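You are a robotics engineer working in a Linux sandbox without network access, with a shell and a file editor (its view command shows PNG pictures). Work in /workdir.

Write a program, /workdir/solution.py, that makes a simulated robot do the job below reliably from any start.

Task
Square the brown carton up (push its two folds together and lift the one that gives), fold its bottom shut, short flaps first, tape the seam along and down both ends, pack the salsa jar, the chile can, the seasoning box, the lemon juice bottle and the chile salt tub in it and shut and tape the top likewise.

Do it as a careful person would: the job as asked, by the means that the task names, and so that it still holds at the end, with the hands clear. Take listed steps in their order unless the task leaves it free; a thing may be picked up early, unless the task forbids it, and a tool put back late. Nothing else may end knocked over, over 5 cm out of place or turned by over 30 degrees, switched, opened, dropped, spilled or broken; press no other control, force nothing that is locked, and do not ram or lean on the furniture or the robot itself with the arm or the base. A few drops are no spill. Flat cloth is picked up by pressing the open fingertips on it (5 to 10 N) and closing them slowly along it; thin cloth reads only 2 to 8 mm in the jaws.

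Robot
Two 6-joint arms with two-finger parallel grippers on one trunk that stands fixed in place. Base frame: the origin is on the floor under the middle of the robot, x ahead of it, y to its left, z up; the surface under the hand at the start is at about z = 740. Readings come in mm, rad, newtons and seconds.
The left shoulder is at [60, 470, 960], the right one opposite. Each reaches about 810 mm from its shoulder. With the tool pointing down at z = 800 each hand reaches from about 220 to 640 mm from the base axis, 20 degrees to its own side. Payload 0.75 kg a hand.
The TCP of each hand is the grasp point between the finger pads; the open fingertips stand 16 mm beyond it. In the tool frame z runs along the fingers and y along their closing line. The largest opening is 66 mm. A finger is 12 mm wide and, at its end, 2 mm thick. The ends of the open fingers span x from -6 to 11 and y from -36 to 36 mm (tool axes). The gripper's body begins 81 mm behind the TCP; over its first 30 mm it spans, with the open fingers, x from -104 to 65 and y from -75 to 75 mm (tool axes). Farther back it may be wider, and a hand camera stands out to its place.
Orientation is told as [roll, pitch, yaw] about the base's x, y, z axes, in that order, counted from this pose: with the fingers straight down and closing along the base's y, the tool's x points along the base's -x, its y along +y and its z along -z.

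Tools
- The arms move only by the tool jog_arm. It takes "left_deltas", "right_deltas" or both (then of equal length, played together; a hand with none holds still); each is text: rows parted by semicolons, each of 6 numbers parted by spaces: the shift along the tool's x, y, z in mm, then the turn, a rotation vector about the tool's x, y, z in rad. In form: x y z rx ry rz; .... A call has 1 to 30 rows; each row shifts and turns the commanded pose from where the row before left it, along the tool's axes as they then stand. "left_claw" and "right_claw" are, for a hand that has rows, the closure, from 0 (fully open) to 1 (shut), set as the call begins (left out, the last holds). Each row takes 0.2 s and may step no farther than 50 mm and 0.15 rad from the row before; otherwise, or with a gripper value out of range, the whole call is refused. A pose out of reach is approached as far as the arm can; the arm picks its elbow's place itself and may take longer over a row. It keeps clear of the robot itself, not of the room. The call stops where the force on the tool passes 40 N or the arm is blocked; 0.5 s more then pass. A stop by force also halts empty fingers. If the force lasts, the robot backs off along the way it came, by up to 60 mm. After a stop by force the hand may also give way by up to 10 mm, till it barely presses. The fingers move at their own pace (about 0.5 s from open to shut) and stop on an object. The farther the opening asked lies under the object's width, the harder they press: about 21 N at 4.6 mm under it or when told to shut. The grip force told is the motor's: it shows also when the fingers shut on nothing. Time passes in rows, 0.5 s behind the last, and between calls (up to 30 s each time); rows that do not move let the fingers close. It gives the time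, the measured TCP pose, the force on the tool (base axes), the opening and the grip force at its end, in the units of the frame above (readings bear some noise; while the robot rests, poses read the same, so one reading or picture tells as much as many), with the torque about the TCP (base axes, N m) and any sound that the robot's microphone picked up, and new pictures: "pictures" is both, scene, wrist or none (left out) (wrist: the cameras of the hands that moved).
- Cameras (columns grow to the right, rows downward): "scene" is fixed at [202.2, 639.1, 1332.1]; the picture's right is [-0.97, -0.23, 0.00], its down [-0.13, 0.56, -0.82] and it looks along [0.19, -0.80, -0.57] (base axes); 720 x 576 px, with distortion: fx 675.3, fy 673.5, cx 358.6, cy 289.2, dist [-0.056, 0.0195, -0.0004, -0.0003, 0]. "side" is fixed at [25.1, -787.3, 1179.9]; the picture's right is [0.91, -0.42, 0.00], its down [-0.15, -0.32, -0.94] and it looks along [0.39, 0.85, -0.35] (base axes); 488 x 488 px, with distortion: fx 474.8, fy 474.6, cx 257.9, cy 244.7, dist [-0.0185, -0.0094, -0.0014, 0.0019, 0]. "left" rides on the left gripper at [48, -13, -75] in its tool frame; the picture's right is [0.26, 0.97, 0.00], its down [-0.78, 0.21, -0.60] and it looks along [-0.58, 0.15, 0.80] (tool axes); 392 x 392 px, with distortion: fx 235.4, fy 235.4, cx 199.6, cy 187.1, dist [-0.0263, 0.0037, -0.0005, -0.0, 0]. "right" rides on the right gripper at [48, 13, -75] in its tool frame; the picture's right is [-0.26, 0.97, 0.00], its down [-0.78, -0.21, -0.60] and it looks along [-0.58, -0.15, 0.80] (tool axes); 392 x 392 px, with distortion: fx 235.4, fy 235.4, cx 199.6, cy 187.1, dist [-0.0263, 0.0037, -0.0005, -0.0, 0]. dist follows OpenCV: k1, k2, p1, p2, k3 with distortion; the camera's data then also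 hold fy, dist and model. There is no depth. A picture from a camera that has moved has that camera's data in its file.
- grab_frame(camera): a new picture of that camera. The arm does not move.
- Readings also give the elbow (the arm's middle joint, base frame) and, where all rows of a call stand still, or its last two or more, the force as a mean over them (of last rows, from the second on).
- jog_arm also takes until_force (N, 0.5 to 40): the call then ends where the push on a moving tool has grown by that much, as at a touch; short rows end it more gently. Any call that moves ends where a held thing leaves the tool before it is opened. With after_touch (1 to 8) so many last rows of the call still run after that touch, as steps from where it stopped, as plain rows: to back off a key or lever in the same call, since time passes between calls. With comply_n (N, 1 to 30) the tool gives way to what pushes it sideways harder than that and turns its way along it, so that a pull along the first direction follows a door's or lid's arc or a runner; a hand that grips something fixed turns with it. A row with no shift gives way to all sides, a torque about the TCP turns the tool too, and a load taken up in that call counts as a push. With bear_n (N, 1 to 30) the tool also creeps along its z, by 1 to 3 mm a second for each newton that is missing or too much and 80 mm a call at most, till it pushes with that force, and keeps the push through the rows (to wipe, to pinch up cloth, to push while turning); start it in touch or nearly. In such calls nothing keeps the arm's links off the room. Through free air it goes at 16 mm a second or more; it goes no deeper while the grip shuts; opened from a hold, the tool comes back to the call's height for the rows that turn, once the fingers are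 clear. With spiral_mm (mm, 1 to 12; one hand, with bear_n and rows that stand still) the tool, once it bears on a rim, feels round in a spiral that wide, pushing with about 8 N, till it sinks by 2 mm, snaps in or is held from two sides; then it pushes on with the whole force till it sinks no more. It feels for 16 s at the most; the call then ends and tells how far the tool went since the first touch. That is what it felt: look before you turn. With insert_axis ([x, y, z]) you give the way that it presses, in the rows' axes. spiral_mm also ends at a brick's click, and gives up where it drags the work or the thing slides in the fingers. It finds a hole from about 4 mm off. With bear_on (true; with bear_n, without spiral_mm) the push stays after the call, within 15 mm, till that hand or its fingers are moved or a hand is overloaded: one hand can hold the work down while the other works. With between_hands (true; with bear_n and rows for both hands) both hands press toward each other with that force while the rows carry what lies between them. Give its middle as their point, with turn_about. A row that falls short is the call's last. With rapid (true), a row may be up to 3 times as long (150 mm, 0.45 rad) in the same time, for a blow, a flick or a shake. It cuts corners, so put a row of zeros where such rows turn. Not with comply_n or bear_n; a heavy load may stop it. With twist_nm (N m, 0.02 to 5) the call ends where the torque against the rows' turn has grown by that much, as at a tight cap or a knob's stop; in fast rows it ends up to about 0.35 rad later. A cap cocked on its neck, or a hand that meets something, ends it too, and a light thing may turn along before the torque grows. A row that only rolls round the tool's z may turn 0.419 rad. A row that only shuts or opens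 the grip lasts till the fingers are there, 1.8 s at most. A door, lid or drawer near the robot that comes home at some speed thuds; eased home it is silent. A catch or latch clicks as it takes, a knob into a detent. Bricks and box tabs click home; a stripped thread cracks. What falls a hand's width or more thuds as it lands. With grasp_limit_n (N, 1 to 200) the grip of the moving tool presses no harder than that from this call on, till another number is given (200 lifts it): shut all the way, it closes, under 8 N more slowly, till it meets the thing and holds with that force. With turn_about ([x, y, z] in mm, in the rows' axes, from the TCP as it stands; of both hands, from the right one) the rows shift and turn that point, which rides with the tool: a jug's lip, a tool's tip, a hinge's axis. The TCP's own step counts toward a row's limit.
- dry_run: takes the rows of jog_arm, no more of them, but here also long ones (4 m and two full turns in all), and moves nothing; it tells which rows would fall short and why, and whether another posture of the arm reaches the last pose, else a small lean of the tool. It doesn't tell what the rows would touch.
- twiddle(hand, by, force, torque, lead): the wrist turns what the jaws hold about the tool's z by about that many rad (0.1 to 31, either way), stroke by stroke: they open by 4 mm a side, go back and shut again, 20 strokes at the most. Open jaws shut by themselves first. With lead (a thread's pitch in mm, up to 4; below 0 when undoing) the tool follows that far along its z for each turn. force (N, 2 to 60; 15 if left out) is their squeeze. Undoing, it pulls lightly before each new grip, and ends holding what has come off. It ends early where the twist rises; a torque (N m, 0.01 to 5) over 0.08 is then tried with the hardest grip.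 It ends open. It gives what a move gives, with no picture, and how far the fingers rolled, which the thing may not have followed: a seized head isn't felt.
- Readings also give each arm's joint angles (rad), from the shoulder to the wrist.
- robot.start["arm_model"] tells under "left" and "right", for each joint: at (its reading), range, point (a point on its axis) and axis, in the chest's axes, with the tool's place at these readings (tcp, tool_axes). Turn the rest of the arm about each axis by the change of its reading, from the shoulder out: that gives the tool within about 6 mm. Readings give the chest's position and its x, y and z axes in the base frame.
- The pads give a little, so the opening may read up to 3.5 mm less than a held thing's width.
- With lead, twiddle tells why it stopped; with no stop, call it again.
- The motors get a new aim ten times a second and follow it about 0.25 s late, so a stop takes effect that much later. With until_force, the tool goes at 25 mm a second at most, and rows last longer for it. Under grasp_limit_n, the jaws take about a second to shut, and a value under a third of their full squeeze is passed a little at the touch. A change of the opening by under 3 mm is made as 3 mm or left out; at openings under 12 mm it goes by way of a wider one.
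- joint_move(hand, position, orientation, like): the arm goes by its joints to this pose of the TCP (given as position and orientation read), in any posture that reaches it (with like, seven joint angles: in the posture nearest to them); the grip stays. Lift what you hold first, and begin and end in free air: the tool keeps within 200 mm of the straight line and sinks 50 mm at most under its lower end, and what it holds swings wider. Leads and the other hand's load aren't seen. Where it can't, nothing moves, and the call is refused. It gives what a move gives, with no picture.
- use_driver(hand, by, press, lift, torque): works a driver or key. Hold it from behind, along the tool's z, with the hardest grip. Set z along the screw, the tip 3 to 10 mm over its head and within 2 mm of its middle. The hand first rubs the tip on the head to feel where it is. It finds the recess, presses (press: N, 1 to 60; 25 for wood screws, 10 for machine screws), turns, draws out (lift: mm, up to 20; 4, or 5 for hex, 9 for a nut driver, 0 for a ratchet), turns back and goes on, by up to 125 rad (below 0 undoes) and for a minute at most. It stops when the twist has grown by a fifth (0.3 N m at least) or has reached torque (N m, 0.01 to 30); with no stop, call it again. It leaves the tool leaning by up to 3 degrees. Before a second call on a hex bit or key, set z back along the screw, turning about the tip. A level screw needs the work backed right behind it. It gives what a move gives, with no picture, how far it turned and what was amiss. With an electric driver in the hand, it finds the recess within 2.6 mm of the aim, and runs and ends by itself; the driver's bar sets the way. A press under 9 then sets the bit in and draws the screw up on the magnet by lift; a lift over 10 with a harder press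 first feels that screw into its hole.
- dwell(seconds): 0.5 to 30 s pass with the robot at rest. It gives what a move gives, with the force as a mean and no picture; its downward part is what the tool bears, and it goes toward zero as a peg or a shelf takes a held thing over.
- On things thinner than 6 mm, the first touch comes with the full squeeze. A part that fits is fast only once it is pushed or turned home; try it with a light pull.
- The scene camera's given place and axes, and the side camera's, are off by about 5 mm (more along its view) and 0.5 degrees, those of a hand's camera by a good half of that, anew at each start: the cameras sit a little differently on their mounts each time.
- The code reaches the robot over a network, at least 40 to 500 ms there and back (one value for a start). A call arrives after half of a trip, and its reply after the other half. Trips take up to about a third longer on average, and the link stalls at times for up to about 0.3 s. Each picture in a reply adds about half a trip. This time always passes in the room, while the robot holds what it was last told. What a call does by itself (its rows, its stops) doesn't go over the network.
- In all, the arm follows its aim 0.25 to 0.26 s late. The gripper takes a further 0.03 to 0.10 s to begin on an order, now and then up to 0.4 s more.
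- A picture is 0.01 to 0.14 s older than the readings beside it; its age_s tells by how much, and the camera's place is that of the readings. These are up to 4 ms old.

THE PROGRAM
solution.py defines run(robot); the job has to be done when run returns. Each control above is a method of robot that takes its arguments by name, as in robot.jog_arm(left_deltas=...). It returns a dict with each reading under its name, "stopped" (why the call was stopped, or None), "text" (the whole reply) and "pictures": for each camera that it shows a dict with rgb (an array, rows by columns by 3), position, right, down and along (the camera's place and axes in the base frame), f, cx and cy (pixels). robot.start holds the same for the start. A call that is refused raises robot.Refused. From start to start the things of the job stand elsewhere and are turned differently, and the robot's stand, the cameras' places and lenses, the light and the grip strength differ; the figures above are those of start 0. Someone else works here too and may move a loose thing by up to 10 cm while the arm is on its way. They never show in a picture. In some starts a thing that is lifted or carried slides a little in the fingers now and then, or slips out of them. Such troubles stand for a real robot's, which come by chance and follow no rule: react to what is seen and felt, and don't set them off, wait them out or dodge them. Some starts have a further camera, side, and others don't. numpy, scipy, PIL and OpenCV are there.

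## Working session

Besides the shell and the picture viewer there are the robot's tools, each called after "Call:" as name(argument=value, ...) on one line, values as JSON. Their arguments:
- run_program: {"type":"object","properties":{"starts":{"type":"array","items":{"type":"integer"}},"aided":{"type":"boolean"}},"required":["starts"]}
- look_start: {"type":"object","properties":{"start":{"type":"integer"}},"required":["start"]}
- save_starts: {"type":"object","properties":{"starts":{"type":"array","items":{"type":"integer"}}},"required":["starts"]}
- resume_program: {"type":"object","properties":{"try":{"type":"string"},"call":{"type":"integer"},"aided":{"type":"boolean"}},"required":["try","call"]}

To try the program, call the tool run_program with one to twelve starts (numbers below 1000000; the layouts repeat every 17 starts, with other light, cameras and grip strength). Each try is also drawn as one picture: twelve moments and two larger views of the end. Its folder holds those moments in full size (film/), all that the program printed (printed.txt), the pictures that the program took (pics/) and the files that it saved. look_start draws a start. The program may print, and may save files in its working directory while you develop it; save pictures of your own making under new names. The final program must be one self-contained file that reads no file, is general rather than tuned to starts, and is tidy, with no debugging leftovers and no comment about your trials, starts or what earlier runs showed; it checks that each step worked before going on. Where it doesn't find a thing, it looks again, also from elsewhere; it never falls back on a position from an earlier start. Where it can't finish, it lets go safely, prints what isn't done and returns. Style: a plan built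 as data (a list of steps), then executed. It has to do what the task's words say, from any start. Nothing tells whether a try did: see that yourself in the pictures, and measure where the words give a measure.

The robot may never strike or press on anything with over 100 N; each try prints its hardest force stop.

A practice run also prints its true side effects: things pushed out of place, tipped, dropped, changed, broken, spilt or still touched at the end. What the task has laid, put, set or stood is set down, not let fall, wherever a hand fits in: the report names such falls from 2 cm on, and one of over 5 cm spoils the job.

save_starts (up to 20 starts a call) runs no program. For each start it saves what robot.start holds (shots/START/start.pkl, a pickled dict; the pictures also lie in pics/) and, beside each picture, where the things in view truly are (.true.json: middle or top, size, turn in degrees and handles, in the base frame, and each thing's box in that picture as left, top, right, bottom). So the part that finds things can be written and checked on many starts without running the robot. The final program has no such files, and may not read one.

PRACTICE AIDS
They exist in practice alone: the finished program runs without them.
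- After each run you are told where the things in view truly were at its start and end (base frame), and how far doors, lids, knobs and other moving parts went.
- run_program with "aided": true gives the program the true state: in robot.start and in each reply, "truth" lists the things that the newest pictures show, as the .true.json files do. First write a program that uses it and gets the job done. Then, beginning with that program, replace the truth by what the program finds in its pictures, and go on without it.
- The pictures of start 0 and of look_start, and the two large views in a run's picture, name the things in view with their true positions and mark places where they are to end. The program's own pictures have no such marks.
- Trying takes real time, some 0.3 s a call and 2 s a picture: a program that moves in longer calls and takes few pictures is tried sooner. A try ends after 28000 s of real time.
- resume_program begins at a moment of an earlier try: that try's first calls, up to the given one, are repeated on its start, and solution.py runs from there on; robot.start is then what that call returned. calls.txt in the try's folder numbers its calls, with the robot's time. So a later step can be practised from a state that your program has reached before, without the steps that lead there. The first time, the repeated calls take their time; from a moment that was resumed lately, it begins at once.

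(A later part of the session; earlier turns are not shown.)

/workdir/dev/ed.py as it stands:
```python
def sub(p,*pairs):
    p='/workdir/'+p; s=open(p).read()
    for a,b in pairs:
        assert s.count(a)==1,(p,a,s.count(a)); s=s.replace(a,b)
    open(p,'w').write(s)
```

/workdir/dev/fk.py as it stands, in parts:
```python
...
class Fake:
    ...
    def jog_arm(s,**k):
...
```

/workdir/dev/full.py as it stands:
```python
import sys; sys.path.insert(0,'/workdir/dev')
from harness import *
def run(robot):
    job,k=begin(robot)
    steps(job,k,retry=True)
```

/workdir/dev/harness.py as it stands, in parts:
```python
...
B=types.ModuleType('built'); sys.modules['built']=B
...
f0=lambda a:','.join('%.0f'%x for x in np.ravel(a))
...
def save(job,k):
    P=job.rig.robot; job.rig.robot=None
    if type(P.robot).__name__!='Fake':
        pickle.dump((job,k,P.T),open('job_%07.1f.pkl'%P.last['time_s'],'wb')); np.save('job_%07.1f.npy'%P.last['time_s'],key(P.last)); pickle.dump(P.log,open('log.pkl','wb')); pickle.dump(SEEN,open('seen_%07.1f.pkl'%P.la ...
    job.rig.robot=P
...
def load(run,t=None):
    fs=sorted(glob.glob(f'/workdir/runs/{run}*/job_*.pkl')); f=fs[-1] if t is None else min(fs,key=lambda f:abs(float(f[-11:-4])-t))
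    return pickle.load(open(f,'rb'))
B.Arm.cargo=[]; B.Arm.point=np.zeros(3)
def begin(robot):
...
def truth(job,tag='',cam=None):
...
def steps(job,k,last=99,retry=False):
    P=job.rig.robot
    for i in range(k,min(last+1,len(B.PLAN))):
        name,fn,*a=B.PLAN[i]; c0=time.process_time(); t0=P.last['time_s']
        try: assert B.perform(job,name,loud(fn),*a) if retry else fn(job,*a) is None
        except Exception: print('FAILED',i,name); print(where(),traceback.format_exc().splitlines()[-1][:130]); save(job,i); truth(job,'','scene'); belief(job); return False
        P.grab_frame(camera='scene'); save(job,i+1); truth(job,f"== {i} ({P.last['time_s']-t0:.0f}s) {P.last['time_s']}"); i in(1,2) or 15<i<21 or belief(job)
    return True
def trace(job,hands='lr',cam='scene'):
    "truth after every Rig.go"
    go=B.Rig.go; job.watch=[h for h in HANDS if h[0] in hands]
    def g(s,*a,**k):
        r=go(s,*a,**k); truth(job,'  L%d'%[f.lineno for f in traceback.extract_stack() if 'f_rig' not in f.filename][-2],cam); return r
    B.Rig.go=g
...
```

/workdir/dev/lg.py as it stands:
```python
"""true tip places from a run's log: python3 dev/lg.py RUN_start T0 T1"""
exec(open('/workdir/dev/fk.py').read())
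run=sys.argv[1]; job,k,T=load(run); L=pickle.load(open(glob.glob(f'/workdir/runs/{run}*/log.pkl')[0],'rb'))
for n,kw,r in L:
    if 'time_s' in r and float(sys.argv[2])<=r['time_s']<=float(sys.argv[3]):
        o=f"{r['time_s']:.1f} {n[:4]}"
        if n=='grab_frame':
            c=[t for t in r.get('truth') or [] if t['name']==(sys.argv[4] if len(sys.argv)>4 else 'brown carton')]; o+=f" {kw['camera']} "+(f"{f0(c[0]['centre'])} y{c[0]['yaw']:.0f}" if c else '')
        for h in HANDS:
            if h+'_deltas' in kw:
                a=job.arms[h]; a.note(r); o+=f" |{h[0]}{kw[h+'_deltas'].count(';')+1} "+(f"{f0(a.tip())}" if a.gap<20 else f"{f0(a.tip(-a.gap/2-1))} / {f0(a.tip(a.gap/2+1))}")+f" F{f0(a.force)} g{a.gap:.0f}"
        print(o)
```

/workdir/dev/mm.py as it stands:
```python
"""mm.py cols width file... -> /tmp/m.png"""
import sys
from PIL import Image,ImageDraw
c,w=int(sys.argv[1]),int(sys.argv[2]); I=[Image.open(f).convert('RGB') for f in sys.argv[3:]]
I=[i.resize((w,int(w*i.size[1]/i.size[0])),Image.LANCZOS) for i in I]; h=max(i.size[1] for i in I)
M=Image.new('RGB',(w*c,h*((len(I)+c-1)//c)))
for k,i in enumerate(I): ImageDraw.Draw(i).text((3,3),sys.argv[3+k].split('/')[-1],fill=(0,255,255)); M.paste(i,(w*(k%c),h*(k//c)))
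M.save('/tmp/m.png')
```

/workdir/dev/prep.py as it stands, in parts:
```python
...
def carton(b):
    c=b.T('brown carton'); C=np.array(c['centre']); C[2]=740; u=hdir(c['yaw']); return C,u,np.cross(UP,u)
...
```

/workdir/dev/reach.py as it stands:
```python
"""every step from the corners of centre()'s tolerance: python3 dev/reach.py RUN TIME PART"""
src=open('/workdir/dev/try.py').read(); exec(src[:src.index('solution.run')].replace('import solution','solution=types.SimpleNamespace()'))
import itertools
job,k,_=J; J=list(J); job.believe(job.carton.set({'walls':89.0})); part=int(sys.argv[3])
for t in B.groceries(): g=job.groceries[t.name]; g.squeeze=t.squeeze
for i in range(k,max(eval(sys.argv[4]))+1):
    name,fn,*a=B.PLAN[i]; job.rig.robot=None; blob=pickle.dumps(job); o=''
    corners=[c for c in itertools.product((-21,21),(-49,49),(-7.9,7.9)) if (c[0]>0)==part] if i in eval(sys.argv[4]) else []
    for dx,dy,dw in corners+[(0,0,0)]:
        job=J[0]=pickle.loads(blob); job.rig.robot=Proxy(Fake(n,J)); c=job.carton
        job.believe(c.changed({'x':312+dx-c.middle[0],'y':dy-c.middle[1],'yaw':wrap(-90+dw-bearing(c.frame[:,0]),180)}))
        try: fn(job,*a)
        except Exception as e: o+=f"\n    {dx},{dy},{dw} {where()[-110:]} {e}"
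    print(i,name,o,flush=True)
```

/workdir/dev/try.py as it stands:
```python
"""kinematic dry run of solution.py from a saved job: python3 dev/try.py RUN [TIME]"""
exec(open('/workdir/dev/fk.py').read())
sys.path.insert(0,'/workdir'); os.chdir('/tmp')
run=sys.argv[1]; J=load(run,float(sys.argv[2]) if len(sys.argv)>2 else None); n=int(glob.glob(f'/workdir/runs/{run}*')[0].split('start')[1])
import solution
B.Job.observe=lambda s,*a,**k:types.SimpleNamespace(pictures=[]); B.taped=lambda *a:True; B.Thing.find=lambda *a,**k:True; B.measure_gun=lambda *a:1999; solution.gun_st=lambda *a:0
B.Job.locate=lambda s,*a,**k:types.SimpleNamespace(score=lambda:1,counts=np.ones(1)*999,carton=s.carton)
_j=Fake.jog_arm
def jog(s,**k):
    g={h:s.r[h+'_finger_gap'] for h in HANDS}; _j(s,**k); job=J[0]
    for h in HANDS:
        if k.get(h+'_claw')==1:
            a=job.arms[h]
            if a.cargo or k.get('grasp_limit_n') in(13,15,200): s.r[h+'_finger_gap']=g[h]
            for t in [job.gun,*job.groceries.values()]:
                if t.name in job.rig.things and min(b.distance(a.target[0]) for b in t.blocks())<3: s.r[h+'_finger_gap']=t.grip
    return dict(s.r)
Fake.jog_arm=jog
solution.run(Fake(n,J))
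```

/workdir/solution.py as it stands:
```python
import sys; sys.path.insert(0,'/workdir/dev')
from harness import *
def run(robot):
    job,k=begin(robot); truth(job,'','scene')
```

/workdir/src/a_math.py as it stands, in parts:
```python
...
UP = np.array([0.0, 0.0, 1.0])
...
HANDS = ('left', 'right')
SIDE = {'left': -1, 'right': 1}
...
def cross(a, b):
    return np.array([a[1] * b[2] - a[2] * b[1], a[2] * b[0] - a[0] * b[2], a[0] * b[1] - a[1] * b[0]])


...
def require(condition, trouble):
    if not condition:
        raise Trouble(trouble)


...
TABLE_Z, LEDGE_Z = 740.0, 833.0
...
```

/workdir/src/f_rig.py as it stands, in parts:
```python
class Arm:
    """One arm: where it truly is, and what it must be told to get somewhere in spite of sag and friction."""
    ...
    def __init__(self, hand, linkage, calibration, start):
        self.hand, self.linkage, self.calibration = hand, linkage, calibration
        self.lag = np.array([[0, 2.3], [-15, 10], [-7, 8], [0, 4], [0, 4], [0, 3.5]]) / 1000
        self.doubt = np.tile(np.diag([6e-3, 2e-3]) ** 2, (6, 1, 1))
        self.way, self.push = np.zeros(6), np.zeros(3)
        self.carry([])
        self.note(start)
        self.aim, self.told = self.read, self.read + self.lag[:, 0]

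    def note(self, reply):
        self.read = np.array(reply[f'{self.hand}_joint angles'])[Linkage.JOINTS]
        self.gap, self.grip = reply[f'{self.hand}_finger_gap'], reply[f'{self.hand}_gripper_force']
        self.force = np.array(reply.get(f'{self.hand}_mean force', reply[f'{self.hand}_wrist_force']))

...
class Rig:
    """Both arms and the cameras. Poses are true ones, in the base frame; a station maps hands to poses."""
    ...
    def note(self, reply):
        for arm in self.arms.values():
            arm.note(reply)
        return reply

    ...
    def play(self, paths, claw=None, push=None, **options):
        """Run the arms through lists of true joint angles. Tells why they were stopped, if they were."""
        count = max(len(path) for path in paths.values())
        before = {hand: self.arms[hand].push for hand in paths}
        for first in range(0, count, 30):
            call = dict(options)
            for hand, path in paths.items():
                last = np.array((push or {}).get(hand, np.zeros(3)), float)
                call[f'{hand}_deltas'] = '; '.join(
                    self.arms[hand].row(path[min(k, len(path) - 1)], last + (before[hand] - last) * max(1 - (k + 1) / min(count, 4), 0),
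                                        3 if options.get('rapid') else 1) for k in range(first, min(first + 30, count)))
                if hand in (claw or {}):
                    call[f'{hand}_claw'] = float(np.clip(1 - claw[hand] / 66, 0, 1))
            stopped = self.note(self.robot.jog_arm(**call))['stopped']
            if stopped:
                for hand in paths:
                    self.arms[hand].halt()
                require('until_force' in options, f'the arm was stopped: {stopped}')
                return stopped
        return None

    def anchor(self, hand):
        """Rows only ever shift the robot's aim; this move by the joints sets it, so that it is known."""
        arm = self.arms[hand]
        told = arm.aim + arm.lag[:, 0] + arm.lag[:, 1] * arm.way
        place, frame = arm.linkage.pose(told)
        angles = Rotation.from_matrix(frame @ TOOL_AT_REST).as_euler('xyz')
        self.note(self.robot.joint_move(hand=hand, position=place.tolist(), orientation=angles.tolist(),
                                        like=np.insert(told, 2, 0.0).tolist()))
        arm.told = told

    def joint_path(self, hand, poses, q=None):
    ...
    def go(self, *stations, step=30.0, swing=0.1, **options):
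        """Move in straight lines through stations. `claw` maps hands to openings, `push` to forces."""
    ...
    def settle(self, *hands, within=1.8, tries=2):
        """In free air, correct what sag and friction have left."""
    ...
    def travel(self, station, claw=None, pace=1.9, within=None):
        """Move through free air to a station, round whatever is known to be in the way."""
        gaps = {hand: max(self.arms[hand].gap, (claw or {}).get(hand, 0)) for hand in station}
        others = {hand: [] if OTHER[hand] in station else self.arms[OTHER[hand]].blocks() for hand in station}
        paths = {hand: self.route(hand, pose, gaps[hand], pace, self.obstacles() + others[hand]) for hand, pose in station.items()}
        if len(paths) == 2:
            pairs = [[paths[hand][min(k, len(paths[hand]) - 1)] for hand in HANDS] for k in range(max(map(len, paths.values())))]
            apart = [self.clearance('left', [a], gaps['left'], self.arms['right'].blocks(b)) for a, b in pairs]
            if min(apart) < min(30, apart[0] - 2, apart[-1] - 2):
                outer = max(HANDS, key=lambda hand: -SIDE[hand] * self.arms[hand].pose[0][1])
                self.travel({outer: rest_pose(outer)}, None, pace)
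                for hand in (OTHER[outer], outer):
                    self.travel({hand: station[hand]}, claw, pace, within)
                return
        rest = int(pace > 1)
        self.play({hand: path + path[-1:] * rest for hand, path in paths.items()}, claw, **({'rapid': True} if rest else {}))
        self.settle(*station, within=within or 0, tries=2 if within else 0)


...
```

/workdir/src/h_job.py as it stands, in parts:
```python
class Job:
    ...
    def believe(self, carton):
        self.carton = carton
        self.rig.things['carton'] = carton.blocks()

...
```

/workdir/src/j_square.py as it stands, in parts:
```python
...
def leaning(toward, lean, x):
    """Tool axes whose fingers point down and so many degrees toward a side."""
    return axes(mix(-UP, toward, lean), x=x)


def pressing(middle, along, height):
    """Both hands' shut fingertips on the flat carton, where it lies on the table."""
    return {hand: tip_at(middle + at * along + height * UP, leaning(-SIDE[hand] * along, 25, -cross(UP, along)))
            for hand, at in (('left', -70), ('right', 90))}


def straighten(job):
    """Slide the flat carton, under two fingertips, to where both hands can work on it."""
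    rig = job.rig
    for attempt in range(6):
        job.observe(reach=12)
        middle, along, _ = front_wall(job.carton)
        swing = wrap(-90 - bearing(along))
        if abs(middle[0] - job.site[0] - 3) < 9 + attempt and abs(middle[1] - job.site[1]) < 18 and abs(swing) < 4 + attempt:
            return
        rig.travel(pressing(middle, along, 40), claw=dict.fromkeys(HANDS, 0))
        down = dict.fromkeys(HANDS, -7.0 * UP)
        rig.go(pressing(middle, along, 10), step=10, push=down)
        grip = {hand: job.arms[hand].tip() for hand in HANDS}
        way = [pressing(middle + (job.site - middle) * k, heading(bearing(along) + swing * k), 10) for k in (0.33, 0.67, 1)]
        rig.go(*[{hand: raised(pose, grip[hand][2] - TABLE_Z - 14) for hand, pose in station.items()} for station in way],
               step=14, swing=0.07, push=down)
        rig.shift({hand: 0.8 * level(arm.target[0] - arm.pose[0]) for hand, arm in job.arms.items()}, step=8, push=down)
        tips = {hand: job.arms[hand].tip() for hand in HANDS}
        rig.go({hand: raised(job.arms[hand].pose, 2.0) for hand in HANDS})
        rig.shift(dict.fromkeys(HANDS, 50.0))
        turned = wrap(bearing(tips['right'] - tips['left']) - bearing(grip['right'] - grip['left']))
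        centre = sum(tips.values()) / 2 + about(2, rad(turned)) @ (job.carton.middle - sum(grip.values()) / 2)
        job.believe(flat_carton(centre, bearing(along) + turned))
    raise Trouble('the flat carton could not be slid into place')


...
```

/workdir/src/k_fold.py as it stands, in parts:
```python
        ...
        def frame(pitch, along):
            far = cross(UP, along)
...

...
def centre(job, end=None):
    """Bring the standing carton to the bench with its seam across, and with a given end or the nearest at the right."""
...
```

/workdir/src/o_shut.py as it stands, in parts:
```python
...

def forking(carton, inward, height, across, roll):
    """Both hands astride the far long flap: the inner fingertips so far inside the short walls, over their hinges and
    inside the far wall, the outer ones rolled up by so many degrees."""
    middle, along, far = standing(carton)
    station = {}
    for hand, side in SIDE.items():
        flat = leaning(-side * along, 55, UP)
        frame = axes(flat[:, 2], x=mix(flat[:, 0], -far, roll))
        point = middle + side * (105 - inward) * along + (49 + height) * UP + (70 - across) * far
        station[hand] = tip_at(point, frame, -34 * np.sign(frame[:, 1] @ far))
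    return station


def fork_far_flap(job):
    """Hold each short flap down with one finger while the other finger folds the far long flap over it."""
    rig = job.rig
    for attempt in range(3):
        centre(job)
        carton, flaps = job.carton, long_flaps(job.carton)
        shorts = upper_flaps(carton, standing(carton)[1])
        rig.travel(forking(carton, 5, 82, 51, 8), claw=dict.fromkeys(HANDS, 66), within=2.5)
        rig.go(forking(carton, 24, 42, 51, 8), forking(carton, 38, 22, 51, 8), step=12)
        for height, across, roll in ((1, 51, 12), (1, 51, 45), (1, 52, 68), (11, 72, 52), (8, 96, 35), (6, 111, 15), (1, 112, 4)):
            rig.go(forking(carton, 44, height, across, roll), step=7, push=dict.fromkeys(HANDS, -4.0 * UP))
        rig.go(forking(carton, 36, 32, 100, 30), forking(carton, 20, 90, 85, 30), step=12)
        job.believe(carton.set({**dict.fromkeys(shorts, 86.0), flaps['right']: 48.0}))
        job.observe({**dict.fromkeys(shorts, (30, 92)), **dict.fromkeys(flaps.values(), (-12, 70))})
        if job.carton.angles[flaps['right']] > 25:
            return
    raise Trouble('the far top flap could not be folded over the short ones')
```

```bash
cd /workdir && cp dev/full.py solution.py
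sed -n 32p src/j_square.py; timeout 100 python3 dev/lg.py 110_start4 92 108 "seasoning box"; timeout 100 python3 dev/lg.py 110_start4 138 148; echo; timeout 100 python3 dev/lg.py 110_start5 48 62 "salsa jar";  timeout 100 python3 dev/lg.py 110_start5 122 127; sed -n 60,111p src/g_things.py
```

```text
        rig.go(*[{hand: raised(pose, grip[hand][2] - TABLE_Z - 14) for hand, pose in station.items()} for station in way],
92.2 jog_ |l9 511,56,891 / 470,2,890 F-7,10,1 g66
93.8 jog_ |l3 496,61,840 / 457,5,841 F-10,11,0 g66
94.6 jog_ |l1 495,64,837 / 456,8,837 F11,-11,-3 g66
95.5 jog_ |l1 495,64,838 / 456,9,837 F6,-8,-5 g66
97.0 jog_ |l4 511,53,801 / 472,-3,801 F-11,10,3 g66
100.6 jog_ |l3 504,39,802 / 483,10,802 F-9,9,2 g33
101.9 jog_ |l3 501,40,822 / 481,11,822 F1,-2,-8 g33
104.6 jog_ |l27 339,-8,866 F-1,2,-0 g13
107.3 jog_ |r9 191,-414,1050 / 256,-420,1070 F2,0,-6 g66
138.3 jog_ |l2 302,165,748 F5,-6,0 g0 |r2 317,2,753 F9,-2,15 g0
139.4 jog_ |l2 304,163,751 F-1,-1,-6 g0 |r2 317,3,754 F-5,-5,0 g0
140.4 jog_ |l2 304,164,803 F0,0,-6 g0 |r2 316,-0,790 F-0,0,-7 g0
142.3 jog_ |l6 337,159,991 / 292,198,958 F0,-1,-7 g66 |r6 313,-110,975 / 315,-48,1003 F-1,1,-7 g66
144.6 jog_ |l5 303,160,783 F2,-1,4 g0 |r5 319,4,787 F-0,-0,4 g0
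145.9 jog_ |l3 300,164,748 F-7,11,23 g0 |r3 317,1,753 F-8,-15,23 g0
147.1 jog_ |l3 301,162,750 F1,-1,0 g0 |r3 316,3,756 F-7,-8,3 g0

48.7 jog_ |l9 365,178,892 / 301,200,891 F-7,4,0 g66
50.2 jog_ |l3 368,196,840 / 304,219,840 F2,-0,4 g66
51.0 jog_ |l1 368,198,838 / 304,222,838 F1,-1,5 g66
52.5 jog_ |l4 365,188,792 / 302,211,792 F1,-0,4 g66
54.1 jog_ |l3 360,189,792 / 306,208,791 F0,0,5 g55
56.9 jog_ |l3 333,199,821 F1,-0,1 g0
59.6 jog_ |r9 161,-412,1043 / 225,-412,1066 F1,-0,-6 g66
60.8 jog_ |l3 335,196,856 F1,-0,-7 g0
61.9 jog_ |l2 366,185,896 / 302,208,895 F2,-1,-7 g66
123.7 jog_ |l17 297,-8,779 F-5,6,4 g0 |r17 300,-164,779 F1,-0,3 g0
125.2 jog_ |l4 299,-2,747 F-1,2,10 g0 |r4 300,-163,754 F-11,-14,30 g0
126.2 jog_ |l14 300,0,751 F-5,8,2 g0 |r14 303,-157,755 F3,5,1 g0
            mask = cv2.morphologyEx((evidence[colour] > 0.5).astype(np.uint8), cv2.MORPH_CLOSE, np.ones((5, 5), np.uint8))
            _, _, stats, centres = cv2.connectedComponentsWithStats(mask)
            for area, centre in zip(stats[1:, 4], centres[1:]):
                ray = picture.rays(centre, pose)[0]
                distance = (floor + middle[2] - pose[0][2]) / min(ray[2], -0.1)
                place, area = pose[0] + ray * distance - middle, area * (distance / picture.focal[0]) ** 2
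                if 200 < area < 14000 and -100 < place[0] < 740 and abs(place[1]) < 480:
                    places.append(level(place) + floor * UP)
        places.sort(key=lambda place: -sum(norm(place - other) < 25 for other in places))
        return [place for k, place in enumerate(places) if all(norm(place - other) > 18 for other in places[:k])][:16]

    def find(self, views, floor=TABLE_Z, near=None, taken=(), enough=0.4):
        """Look for the thing in pictures, each with its pose, outside the blocks taken; tells whether it was found."""
        colours = {colour for colour, _ in self.parts if colour}
        views = [(picture, pose, {'open': np.float32(picture.blind == 0), **{colour: picture.evidence(colour) for colour in colours}})
                 for picture, pose in views]
        found = [] if near is None else [self.refine(views, near, self.yaw, 0)]
        if not found or found[0][2] < enough + 0.15:
            found += [self.refine(views, place, 0.0, min(self.period / 2, 45 if self.period == 360 else 90))
                      for place in self.guesses(views, floor) if near is None or norm(place - near) < 150]
        found = [one for one in found if all(block.distance(one[0] + 20 * UP) > 8 for block in taken)]
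        foot, yaw, self.score = max(found, key=lambda one: one[2], default=(None, 0, 0))
        if self.score > enough:
            self.foot, self.yaw = foot, yaw
        return self.score > enough


def cut(image, low, size):
    """A window of an image, with zeros beyond its borders."""
    return cv2.warpAffine(image, np.float32([[1, 0, -low[0]], [0, 1, -low[1]]]), (int(size[0]), int(size[1])), flags=cv2.INTER_NEAREST)


def can(radius, height, at=(0.0, 0.0)):
    return Block((*at, height / 2), (radius, radius, height / 2), rounding=radius)


def groceries():
    box = Block((0, 0, 39), (38, 17, 39))
    return [
        Thing('salsa jar', [('red', lathe((26, 1), (28, 6), (28, 56), (25, 66))), ('gold', lathe((25.5, 66), (25.5, 76)))], [can(28, 76)], (56, 9, 18)),
        Thing('chile can', [('green', lathe((27, 1), (27, 59))), ('grey', lathe((27, 59), (27, 60)))], [can(27, 60)], (54, 2, 18)),
        Thing('seasoning box', [('blue', box.corners())], [box], (34, 7, 10), 180),
        Thing('lemon juice bottle', [('yellow', lathe((20, 0), (21, 4), (21, 55), (10, 68))), ('green', lathe((9.5, 68), (9.5, 84)))], [can(21, 84)], (19, 0, 14)),
        Thing('chile salt tub', [('orange', lathe((20.5, 0), (20.5, 67))), ('black', lathe((21.5, 67), (21.5, 82)))], [can(21.5, 82)], (43, 6, 11))]


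def tape_gun():
    """The tape gun lying on its side; its x runs from the handle to the roller."""
    handle = Block((-89, -17, 29), (64, 10, 15))
    roll = (36.0, 8.5)
    parts = [('red', handle.corners()), (None, lathe((54, 2), (54, 53), at=roll)), ('red', lathe((38, 53), (38, 54), at=roll))]
    return Thing('tape gun', parts, [handle, can(54, 58, roll), Block((115, -35, 28), (40, 30, 28))], (20, 0, 200), 360, 2)
```

```bash
cd /workdir && timeout 100 python3 dev/lg.py 110_start5 786 821 | cut -c1-150; awk '$2>785 && $2<810' runs/110_start5/calls.txt | tr '\n' ';'; python3 dev/mm.py 4 380 $(awk '$2>786.6 && $2<809 && /grab/ {printf "runs/110_start5/pics/%03d_*.png ", $1}' runs/110_start5/calls.txt)
```

```text
786.6 jog_ |l4 249,53,1061 / 266,115,1039 F1,0,-5 g66 |r4 266,-117,1044 / 249,-56,1067 F1,1,-7 g66
790.8 jog_ |l11 402,89,938 / 335,96,930 F0,0,4 g66 |r11 323,-110,921 / 390,-107,929 F1,0,4 g66
791.6 jog_ |l1 400,88,935 / 333,96,927 F-7,5,1 g66 |r1 327,-104,930 / 394,-102,938 F-6,-4,-0 g66
793.7 jog_ |l7 401,54,878 / 334,61,870 F-6,6,5 g66 |r7 329,-70,869 / 396,-67,877 F-7,-8,5 g66
794.9 jog_ |l3 400,45,858 / 334,55,847 F-3,4,7 g66 |r3 329,-64,845 / 395,-59,856 F-6,-4,6 g66
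796.8 jog_ |l6 388,31,878 / 338,59,841 F9,-6,-3 g66 |r6 336,-68,846 / 386,-43,885 F3,1,-4 g66
798.4 jog_ |l5 366,24,892 / 338,60,842 F9,-5,-3 g66 |r5 334,-70,845 / 363,-36,895 F10,4,-2 g66
799.7 jog_ |l3 358,27,894 / 317,58,851 F9,-7,-3 g66 |r3 310,-67,855 / 354,-39,898 F10,6,-4 g66
800.9 jog_ |l3 351,36,884 / 296,59,852 F9,-6,-1 g66 |r3 290,-66,856 / 346,-46,888 F8,6,-0 g66
802.4 jog_ |l4 346,47,867 / 281,58,852 F5,-2,7 g66 |r4 275,-64,854 / 341,-57,868 F6,2,9 g66
803.4 jog_ |l2 348,53,854 / 280,57,850 F5,-4,8 g66 |r2 274,-63,849 / 342,-64,853 F5,4,8 g66
806.3 jog_ |l11 357,59,958 / 299,81,931 F1,-4,-7 g66 |r11 293,-86,940 / 352,-69,968 F0,2,-6 g66
807.7 jog_ |l4 332,132,1037 / 287,172,1005 F1,-3,-6 g66 |r4 286,-178,1013 / 330,-139,1046 F0,2,-6 g66
809.9 jog_ |l2 328,164,1087 / 284,203,1055 F2,-2,-6 g66 |r2 286,-211,1056 / 330,-172,1089 F1,2,-6 g66
818.8 jog_ |l16 169,102,872 / 209,140,872 F-0,-1,5 g54 |r16 330,-146,860 / 370,-108,859 F-7,-4,2 g54
820.0 jog_ |l4 181,93,841 / 222,131,841 F-1,6,4 g54 |r4 316,-128,830 / 357,-89,830 F2,1,4 g54
820.9 jog_ |l10 182,91,841 / 223,130,841 F-2,7,4 g54 |r10 313,-124,830 / 354,-86,829 F8,3,-5 g54
486 785.2 s jog_arm;487 786.6 s jog_arm;488 786.8 s grab_frame;489 787.0 s grab_frame;490 787.8 s grab_frame;491 790.8 s jog_arm;492 791.6 s jog_arm;493 793.7 s jog_arm;494 794.9 s jog_arm;495 796.8 s jog_arm;496 798.4 s jog_arm;497 799.7 s jog_arm;498 800.9 s jog_arm;499 802.4 s jog_arm;500 803.4 s jog_arm;501 806.3 s jog_arm;502 807.7 s jog_arm;503 807.9 s grab_frame;504 808.1 s grab_frame;505 809.9 s jog_arm;Traceback (most recent call last):
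  File "/workdir/dev/mm.py", line 4, in <module>
    c,w=int(sys.argv[1]),int(sys.argv[2]); I=[Image.open(f).convert('RGB') for f in sys.argv[3:]]
                                              ~~~~~~~~~~^^^
    fp = builtins.open(filename, "rb")
FileNotFoundError: [Errno 2] No such file or directory: 'runs/110_start5/pics/488_*.png'
```

View /tmp/m.png

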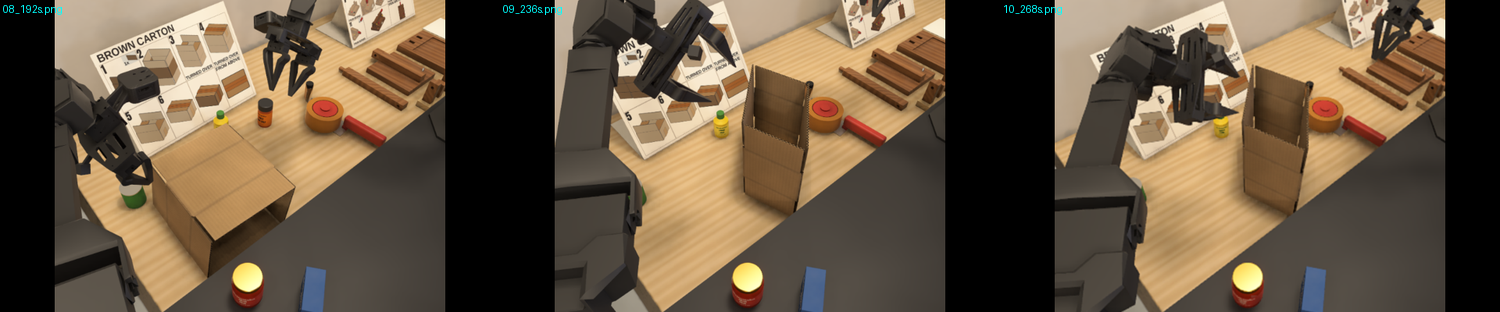

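```bash
cd /workdir && cat > dev/sp.py <<'EOF'
"""pictures by time: python3 dev/sp.py RUN_start T0 T1 [cols width] -> /tmp/m.png, with truth"""
exec(open('/workdir/dev/fk.py').read())
from PIL import Image
def seen(run,t0,t1): return [p for f in sorted(glob.glob(f'/workdir/runs/{run}*/seen_*')) if float(f[-11:-4])>=t0 for p in pickle.load(open(f,'rb')) if t0<=p.time<=t1]
if __name__=='__main__' and 'sp.py' in sys.argv[0]:
    fs=[]
    for i,p in enumerate(seen(sys.argv[1],float(sys.argv[2]),float(sys.argv[3]))):
        f=f'/tmp/{p.time:.0f}{p.camera}.png'; Image.fromarray(p.rgb).save(f); fs.append(f); c=p.truth.get('brown carton')
        print(f[5:-4],c and (f0(c['centre']),c['yaw']),' '.join(f"{''.join(x[0] for x in n.split()[2:4]).upper()}={t['now']:.0f}" for n,t in sorted(p.truth.items()) if 'flap' in n))
    os.system(f"python3 /workdir/dev/mm.py {' '.join(sys.argv[4:6]) or '4 380'} "+' '.join(fs))
EOF
timeout 100 python3 dev/sp.py 110_start5 786 810.5
```

```text
787left ('247,-1,795', 88.0) BT=1 FT=1 LB=90 LT=42 RB=90 RT=35
787right ('247,-1,795', 88.0) BT=1 FT=1 LB=90 LT=42 RB=90 RT=35
808left ('203,3,795', 87.0) BT=8 FT=1 LB=90 LT=65 RB=90 RT=73
808right ('203,3,795', 87.0) BT=8 FT=1 LB=90 LT=65 RB=90 RT=73
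810left ('203,3,795', 87.0) BT=8 FT=1 LB=90 LT=65 RB=90 RT=73
810right ('203,3,795', 87.0) BT=8 FT=1 LB=90 LT=65 RB=90 RT=73
810scene ('203,3,795', 87.0) BT=8 FT=1 LB=90 LT=65 RB=90 RT=73
810side ('203,3,795', 87.0) BT=8 FT=1 LB=90 LT=65 RB=90 RT=73
```

View /tmp/m.png

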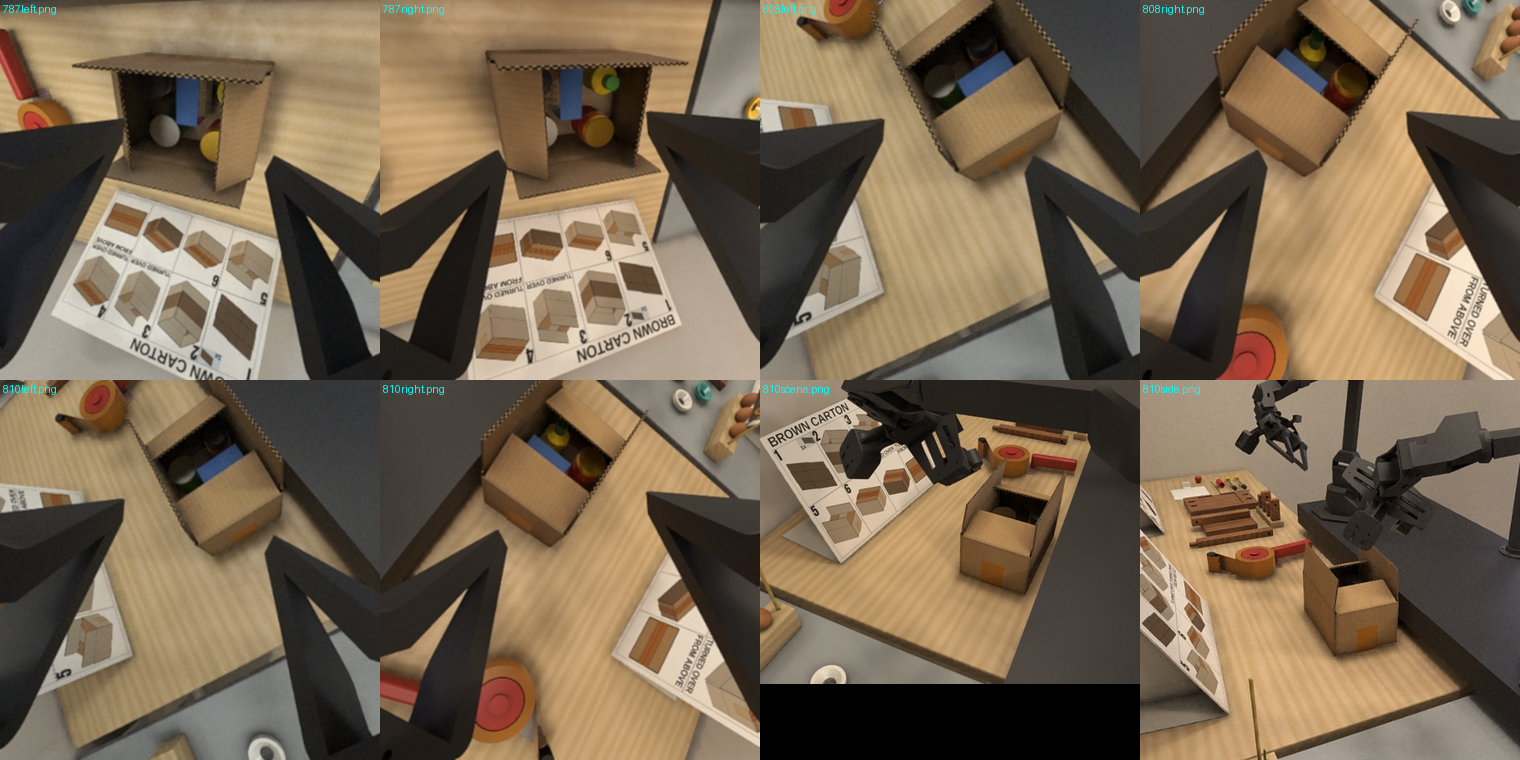

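```bash
cd /workdir
head -12 src/a_math.py; cat > /tmp/e.py <<'EOF'
exec(open('/workdir/dev/ed.py').read())
sub('src/o_shut.py',
('def forking(carton, inward, height, across, roll):','def forking(carton, inward, height, across, roll, gap=66.0):'),
('-34 * np.sign(frame[:, 1] @ far))','-(gap / 2 + 1) * np.sign(frame[:, 1] @ far))'),
('''        rig.go(forking(carton, 24, 42, 51, 8), forking(carton, 38, 22, 51, 8), step=12)
        for height, across, roll in ((1, 51, 12), (1, 51, 45), (1, 52, 68), (11, 72, 52), (8, 96, 35), (6, 111, 15), (1, 112, 4)):
            rig.go(forking(carton, 44, height, across, roll), step=7, push=dict.fromkeys(HANDS, -4.0 * UP))
        rig.go(forking(carton, 36, 32, 100, 30), forking(carton, 20, 90, 85, 30), step=12)
        job.believe(carton.set({**dict.fromkeys(shorts, 86.0), flaps['right']: 48.0}))
''','''        rig.go(forking(carton, 20, 42, 51, 8), forking(carton, 30, 22, 51, 8), step=12)
        for roll, gap in ((12, 66), (38, 66), (58, 66), (63, 55), (66, 45), (67, 35), (67, 35), (64, 55), (55, 66)):
            rig.go(forking(carton, 34, 1, 52, roll, gap), step=7, claw=dict.fromkeys(HANDS, gap), push=dict.fromkeys(HANDS, -7.0 * UP))
        rig.go(forking(carton, 32, 16, 54, 50), forking(carton, 24, 40, 68, 40), forking(carton, 10, 95, 70, 30), step=12)
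        job.believe(carton.set({**dict.fromkeys(shorts, 82.0), flaps['right']: 30.0}))
'''),("angles[flaps['right']] > 25","angles[flaps['right']] > 20"))
sub('src/j_square.py',('leaning(-SIDE[hand] * along, 25, -cross(UP, along)))\n            for hand, at','leaning(-SIDE[hand] * along, 16, -cross(UP, along)))\n            for hand, at'),
("rig.go(pressing(middle, along, 10), step=10, push=down)","rig.go(pressing(middle, along, 12), step=10, push=down)"),
("grip[hand][2] - TABLE_Z - 14","grip[hand][2] - TABLE_Z - 11.5"))
sub('src/f_rig.py',
("self.way, self.push = np.zeros(6), np.zeros(3)","self.way, self.push, self.adrift = np.zeros(6), np.zeros(3), False"),
('''            stopped = self.note(self.robot.jog_arm(**call))['stopped']
''','''            reply = self.note(self.robot.jog_arm(**call))
            stopped = reply['stopped']
'''),
('''                return stopped
        return None
''','''                return stopped
            for hand, short in re.findall(r'(left|right) hand out of reach.*?short by ([\\d.]+) mm', reply['text']):
                self.arms[hand].adrift = True
                require(float(short) < 12, f'the {hand} hand fell short of a pose')
        return None
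'''),
("        arm.told = told\n","        arm.told, arm.adrift = told, False\n"),
('''        self.settle(*station, within=within''','''        for hand in station:
            if self.arms[hand].adrift:
                self.anchor(hand)
        self.settle(*station, within=within'''))
sub('src/a_math.py',('import itertools\n','import itertools\nimport re\n'))
sub('dev/harness.py',('B.Arm.cargo=[];','B.Arm.adrift=False; B.Arm.cargo=[];'))
open('solution.py','w').write('''import sys; sys.path.insert(0,'/workdir/dev')
from harness import *
def run(robot):
    job,k=begin(robot); go=B.Rig.go; trace(job)
    ok=steps(job,k,22); B.Rig.go=go; job.watch=()
    ok and steps(job,23,retry=True)
''')
EOF
python3 /tmp/e.py; timeout 200 python3 dev/try.py 110_start5 786 2>&1 | grep -v "^  L" | cut -c1-150
```

```text
import contextlib
import itertools

import cv2
import numpy as np
from scipy.optimize import minimize
from scipy.spatial.transform import Rotation

UP = np.array([0.0, 0.0, 1.0])
AHEAD = np.array([1.0, 0.0, 0.0])
HANDS = ('left', 'right')
SIDE = {'left': -1, 'right': 1}
== 22 (24s) 23.599999999999998 t=24  |l tip 344,79,961 d-1,1,-6 F2,-0,1 g66 |r tip 339,-88,968 d-3,-2,-13 F0,-1,-0 g66
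   b 239,-3,797 y88 a=88 BT=30 FT=4 LT=82 RT=82
== 23 (19s) 42.29999999999999 t=42 
   b 239,-3,797 y88 a=88 BT=50 FT=50 LT=82 RT=82
== 24 (89s) 131.20000000000002 t=131 
   b 239,-3,797 y88 a=88 BT=90 FT=90 LT=91 RT=91
== 25 (34s) 165.00000000000009 t=165 
   b 384,2,797 y-90 a=88 BT=90 FT=90 LT=91 RT=91
== 26 (86s) 251.20000000000022 t=251 
   b 384,2,797 y-90 a=88 BT=90 FT=90 LT=91 RT=91
```

Call:
resume_program(try="110_start5", call=487, aided=true)

```text
start 5: the program ran to its end; ended at 1040 s after 159 calls; force stops 1, the hardest at 40 N; side effects: none; picture: runs/112_start5/film.png
truly, at the start (base frame, mm): brown carton middle [305.0, -73.0, 742.0], turned -90.0 degrees; salsa jar middle [340.0, 204.0, 778.0], turned 38.0 degrees; brown carton inside top [258.0, -73.0, 813.0], turned -90.0 degrees; chile can middle [457.0, 158.0, 770.0], turned -110.0 degrees; seasoning box middle [502.0, -45.0, 779.0], turned 95.0 degrees; lemon juice bottle middle [493.0, -131.0, 782.0], turned -16.0 degrees; chile salt tub middle [487.0, -211.0, 781.0], turned -97.0 degrees; brown carton back top flap middle [394.0, -213.0, 751.0], turned to 0.0 degrees (shut 90.0, open 0.0); brown carton back wall middle [305.0, -212.0, 751.0], turned to 178.0 degrees (shut 90.0, open 0.0); brown carton front top flap middle [394.0, -73.0, 742.0], turned to 0.0 degrees (shut 90.0, open 0.0); brown carton left top flap middle [390.0, -38.0, 748.0], turned to 0.0 degrees (shut 90.0, open 0.0); brown carton left wall middle [305.0, -37.0, 748.0], turned to 2.0 degrees (shut 90.0, open 0.0); brown carton back bottom flap middle [216.0, -212.0, 751.0], turned to 0.0 degrees (shut 90.0, open 0.0); red tape gun middle [356.0, -383.0, 769.0], turned 5.0 degrees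; brown carton front bottom flap middle [216.0, -72.0, 742.0], turned to 0.0 degrees (shut 90.0, open 0.0); brown carton left bottom flap middle [220.0, -37.0, 748.0], turned to 0.0 degrees (shut 90.0, open 0.0)
truly, at the end (base frame, mm): brown carton middle [387.0, -7.0, 795.0], turned -97.0 degrees; salsa jar middle [269.0, -42.0, 785.0], turned -57.0 degrees; brown carton inside top [316.0, 1.0, 748.0], turned -97.0 degrees; chile can middle [284.0, 52.0, 777.0], turned -87.0 degrees; seasoning box middle [338.0, 0.0, 782.0], turned -7.0 degrees; lemon juice bottle middle [344.0, -61.0, 789.0], turned -115.0 degrees; chile salt tub middle [364.0, 49.0, 788.0], turned 165.0 degrees; brown carton left top flap middle [324.0, 71.0, 844.0], turned to 90.0 degrees (shut 90.0, open 0.0); brown carton back top flap middle [280.0, 4.0, 848.0], turned to 90.3 degrees (shut 90.0, open 0.0); brown carton front top flap middle [352.0, -3.0, 848.0], turned to 90.3 degrees (shut 90.0, open 0.0); brown carton right top flap middle [307.0, -70.0, 844.0], turned to 90.0 degrees (shut 90.0, open 0.0); red tape gun middle [350.0, -383.0, 769.0], turned 6.0 degrees; brown carton right wall middle [303.0, -106.0, 795.0], turned to 89.4 degrees (shut 90.0, open 0.0); brown carton left wall middle [328.0, 106.0, 795.0], turned to 89.4 degrees (shut 90.0, open 0.0); brown carton back wall middle [244.0, 8.0, 795.0], turned to 90.6 degrees (shut 90.0, open 0.0); brown carton left bottom flap middle [324.0, 71.0, 745.0], turned to 89.7 degrees (shut 90.0, open 0.0)
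truly, parts that move: brown carton back top flap turns from 90 (shut) to 0 (open) degrees: 0 at the start, -2 to 90.3 on the way, 90.3 at the end; brown carton back wall turns from 90 (shut) to 0 (open) degrees: 178 at the start, 45 to 178 on the way, 90.6 at the end; brown carton front top flap turns from 90 (shut) to 0 (open) degrees: 0 at the start, -0.1 to 90.3 on the way, 90.3 at the end; brown carton left top flap turns from 90 (shut) to 0 (open) degrees: 0 at the start, -49.8 to 99.9 on the way, 90 at the end; brown carton left wall turns from 90 (shut) to 0 (open) degrees: 2 at the start, 2 to 135 on the way, 89.4 at the end; brown carton back bottom flap turns from 90 (shut) to 0 (open) degrees: 0 at the start, -14.5 to 90.3 on the way, 90 at the end; brown carton front bottom flap turns from 90 (shut) to 0 (open) degrees: 0 at the start, 0 to 90.3 on the way, 90 at the end; brown carton left bottom flap turns from 90 (shut) to 0 (open) degrees: 0 at the start, 0 to 157.8 on the way, 89.7 at the end
42,-1,795 y88 t90 a=89 BT=39 LT=94 RT=96 jar 358,43,785 can 350,-52,777 box 292,-4,783 bottle 281,57,789 tub 270,-55,788 |l tip 348,51,864 d-5,0,4 F10,-7,-1 g55 |r tip 344,-63,868 d-4,1,-0 F8,6,-0 g55
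  L41 t=801 C 242,-1,795 y88 t90 a=89 BT=47 LT=91 RT=92 jar 358,43,785 can 350,-51,777 box 292,-4,783 bottle 281,57,789 tub 270,-55,788 |l tip 345,52,863 d-5,1,2 F9,-9,1 g45 |r tip 341,-64,866 d-5,1,-1 F10,9,1 g44
  L41 t=802 C 242,-1,795 y88 t90 a=89 BT=57 LT=90 RT=90 jar 358,43,785 can 349,-51,777 box 292,-4,783 bottle 281,57,789 tub 270,-55,788 |l tip 343,55,859 d-5,1,2 F5,-6,5 g34 |r tip 337,-65,862 d-4,-1,-1 F3,4,8 g35
  L41 t=803 C 242,-1,795 y88 t90 a=89 BT=57 LT=90 RT=91 jar 358,43,785 can 349,-51,777 box 292,-4,783 bottle 281,57,789 tub 270,-55,788 |l tip 343,55,859 d-5,1,2 F5,-6,4 g34 |r tip 337,-65,862 d-4,-1,-1 F3,4,8 g34
  L41 t=805 C 242,-1,795 y88 t90 a=89 BT=40 LT=94 RT=93 jar 358,43,785 can 349,-51,777 box 291,-4,783 bottle 281,57,789 tub 270,-55,788 |l tip 345,52,865 d-2,-1,3 F-3,3,4 g55 |r tip 342,-62,868 d-3,1,-0 F-1,-4,-0 g54
  L41 t=806 C 242,-1,795 y88 t90 a=89 BT=29 LT=97 RT=97 jar 358,43,785 can 349,-51,777 box 291,-4,783 bottle 281,57,789 tub 270,-55,788 |l tip 352,52,864 d-2,-2,5 F-6,4,5 g66 |r tip 349,-61,868 d-3,1,2 F-6,-6,8 g65
  L42 t=809 C 242,-1,795 y88 t90 a=89 BT=26 LT=82 RT=84 jar 358,43,785 can 349,-51,777 box 291,-4,783 bottle 281,57,789 tub 270,-55,788 |l tip 343,79,950 d-0,1,4 F0,-1,-6 g66 |r tip 338,-86,959 d-1,-4,-4 F1,2,-7 g66
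== 22 (24s) 810.8 t=811 C 242,-1,795 y88 t90 a=89 BT=26 LT=82 RT=84 jar 358,43,785 can 349,-51,777 box 291,-4,783 bottle 281,57,789 tub 270,-55,788
   b 238,-3,797 y88 a=88 BT=25 FT=3 LT=82 RT=83
== 23 (20s) 831.2 t=831 C 229,2,795 y82 t90 a=89 BT=50 FT=43 LT=87 RT=87 jar 349,33,785 can 331,-59,777 box 278,-7,783 bottle 274,55,789 tub 252,-55,788
   b 225,-1,797 y82 a=88 BT=50 FT=44 LT=82 RT=83
== 24 (86s) 917.5 t=918 C 229,10,795 y82 t90 a=89 BT=90 FT=90 LT=90 RT=90 jar 349,41,785 can 331,-51,777 box 278,2,782 bottle 274,63,789 tub 251,-47,788
   b 225,6,797 y82 a=88 BT=90 FT=90 LT=91 RT=91
== 25 (36s) 953.5 t=954 C 387,-7,795 y-96 t90 a=89 BT=90 FT=90 LT=90 RT=90 jar 268,-41,785 can 284,52,777 box 338,1,782 bottle 343,-61,789 tub 363,50,788
   b 382,-4,797 y-96 a=88 BT=90 FT=90 LT=91 RT=91
== 26 (86s) 1039.6 t=1040 C 387,-7,795 y-97 t90 a=89 BT=90 FT=90 LT=90 RT=90 jar 269,-42,785 can 284,52,777 box 338,0,782 bottle 344,-61,789 tub 364,49,788
   b 383,-6,797 y-96 a=88 BT=90 FT=90 LT=91 RT=91
```

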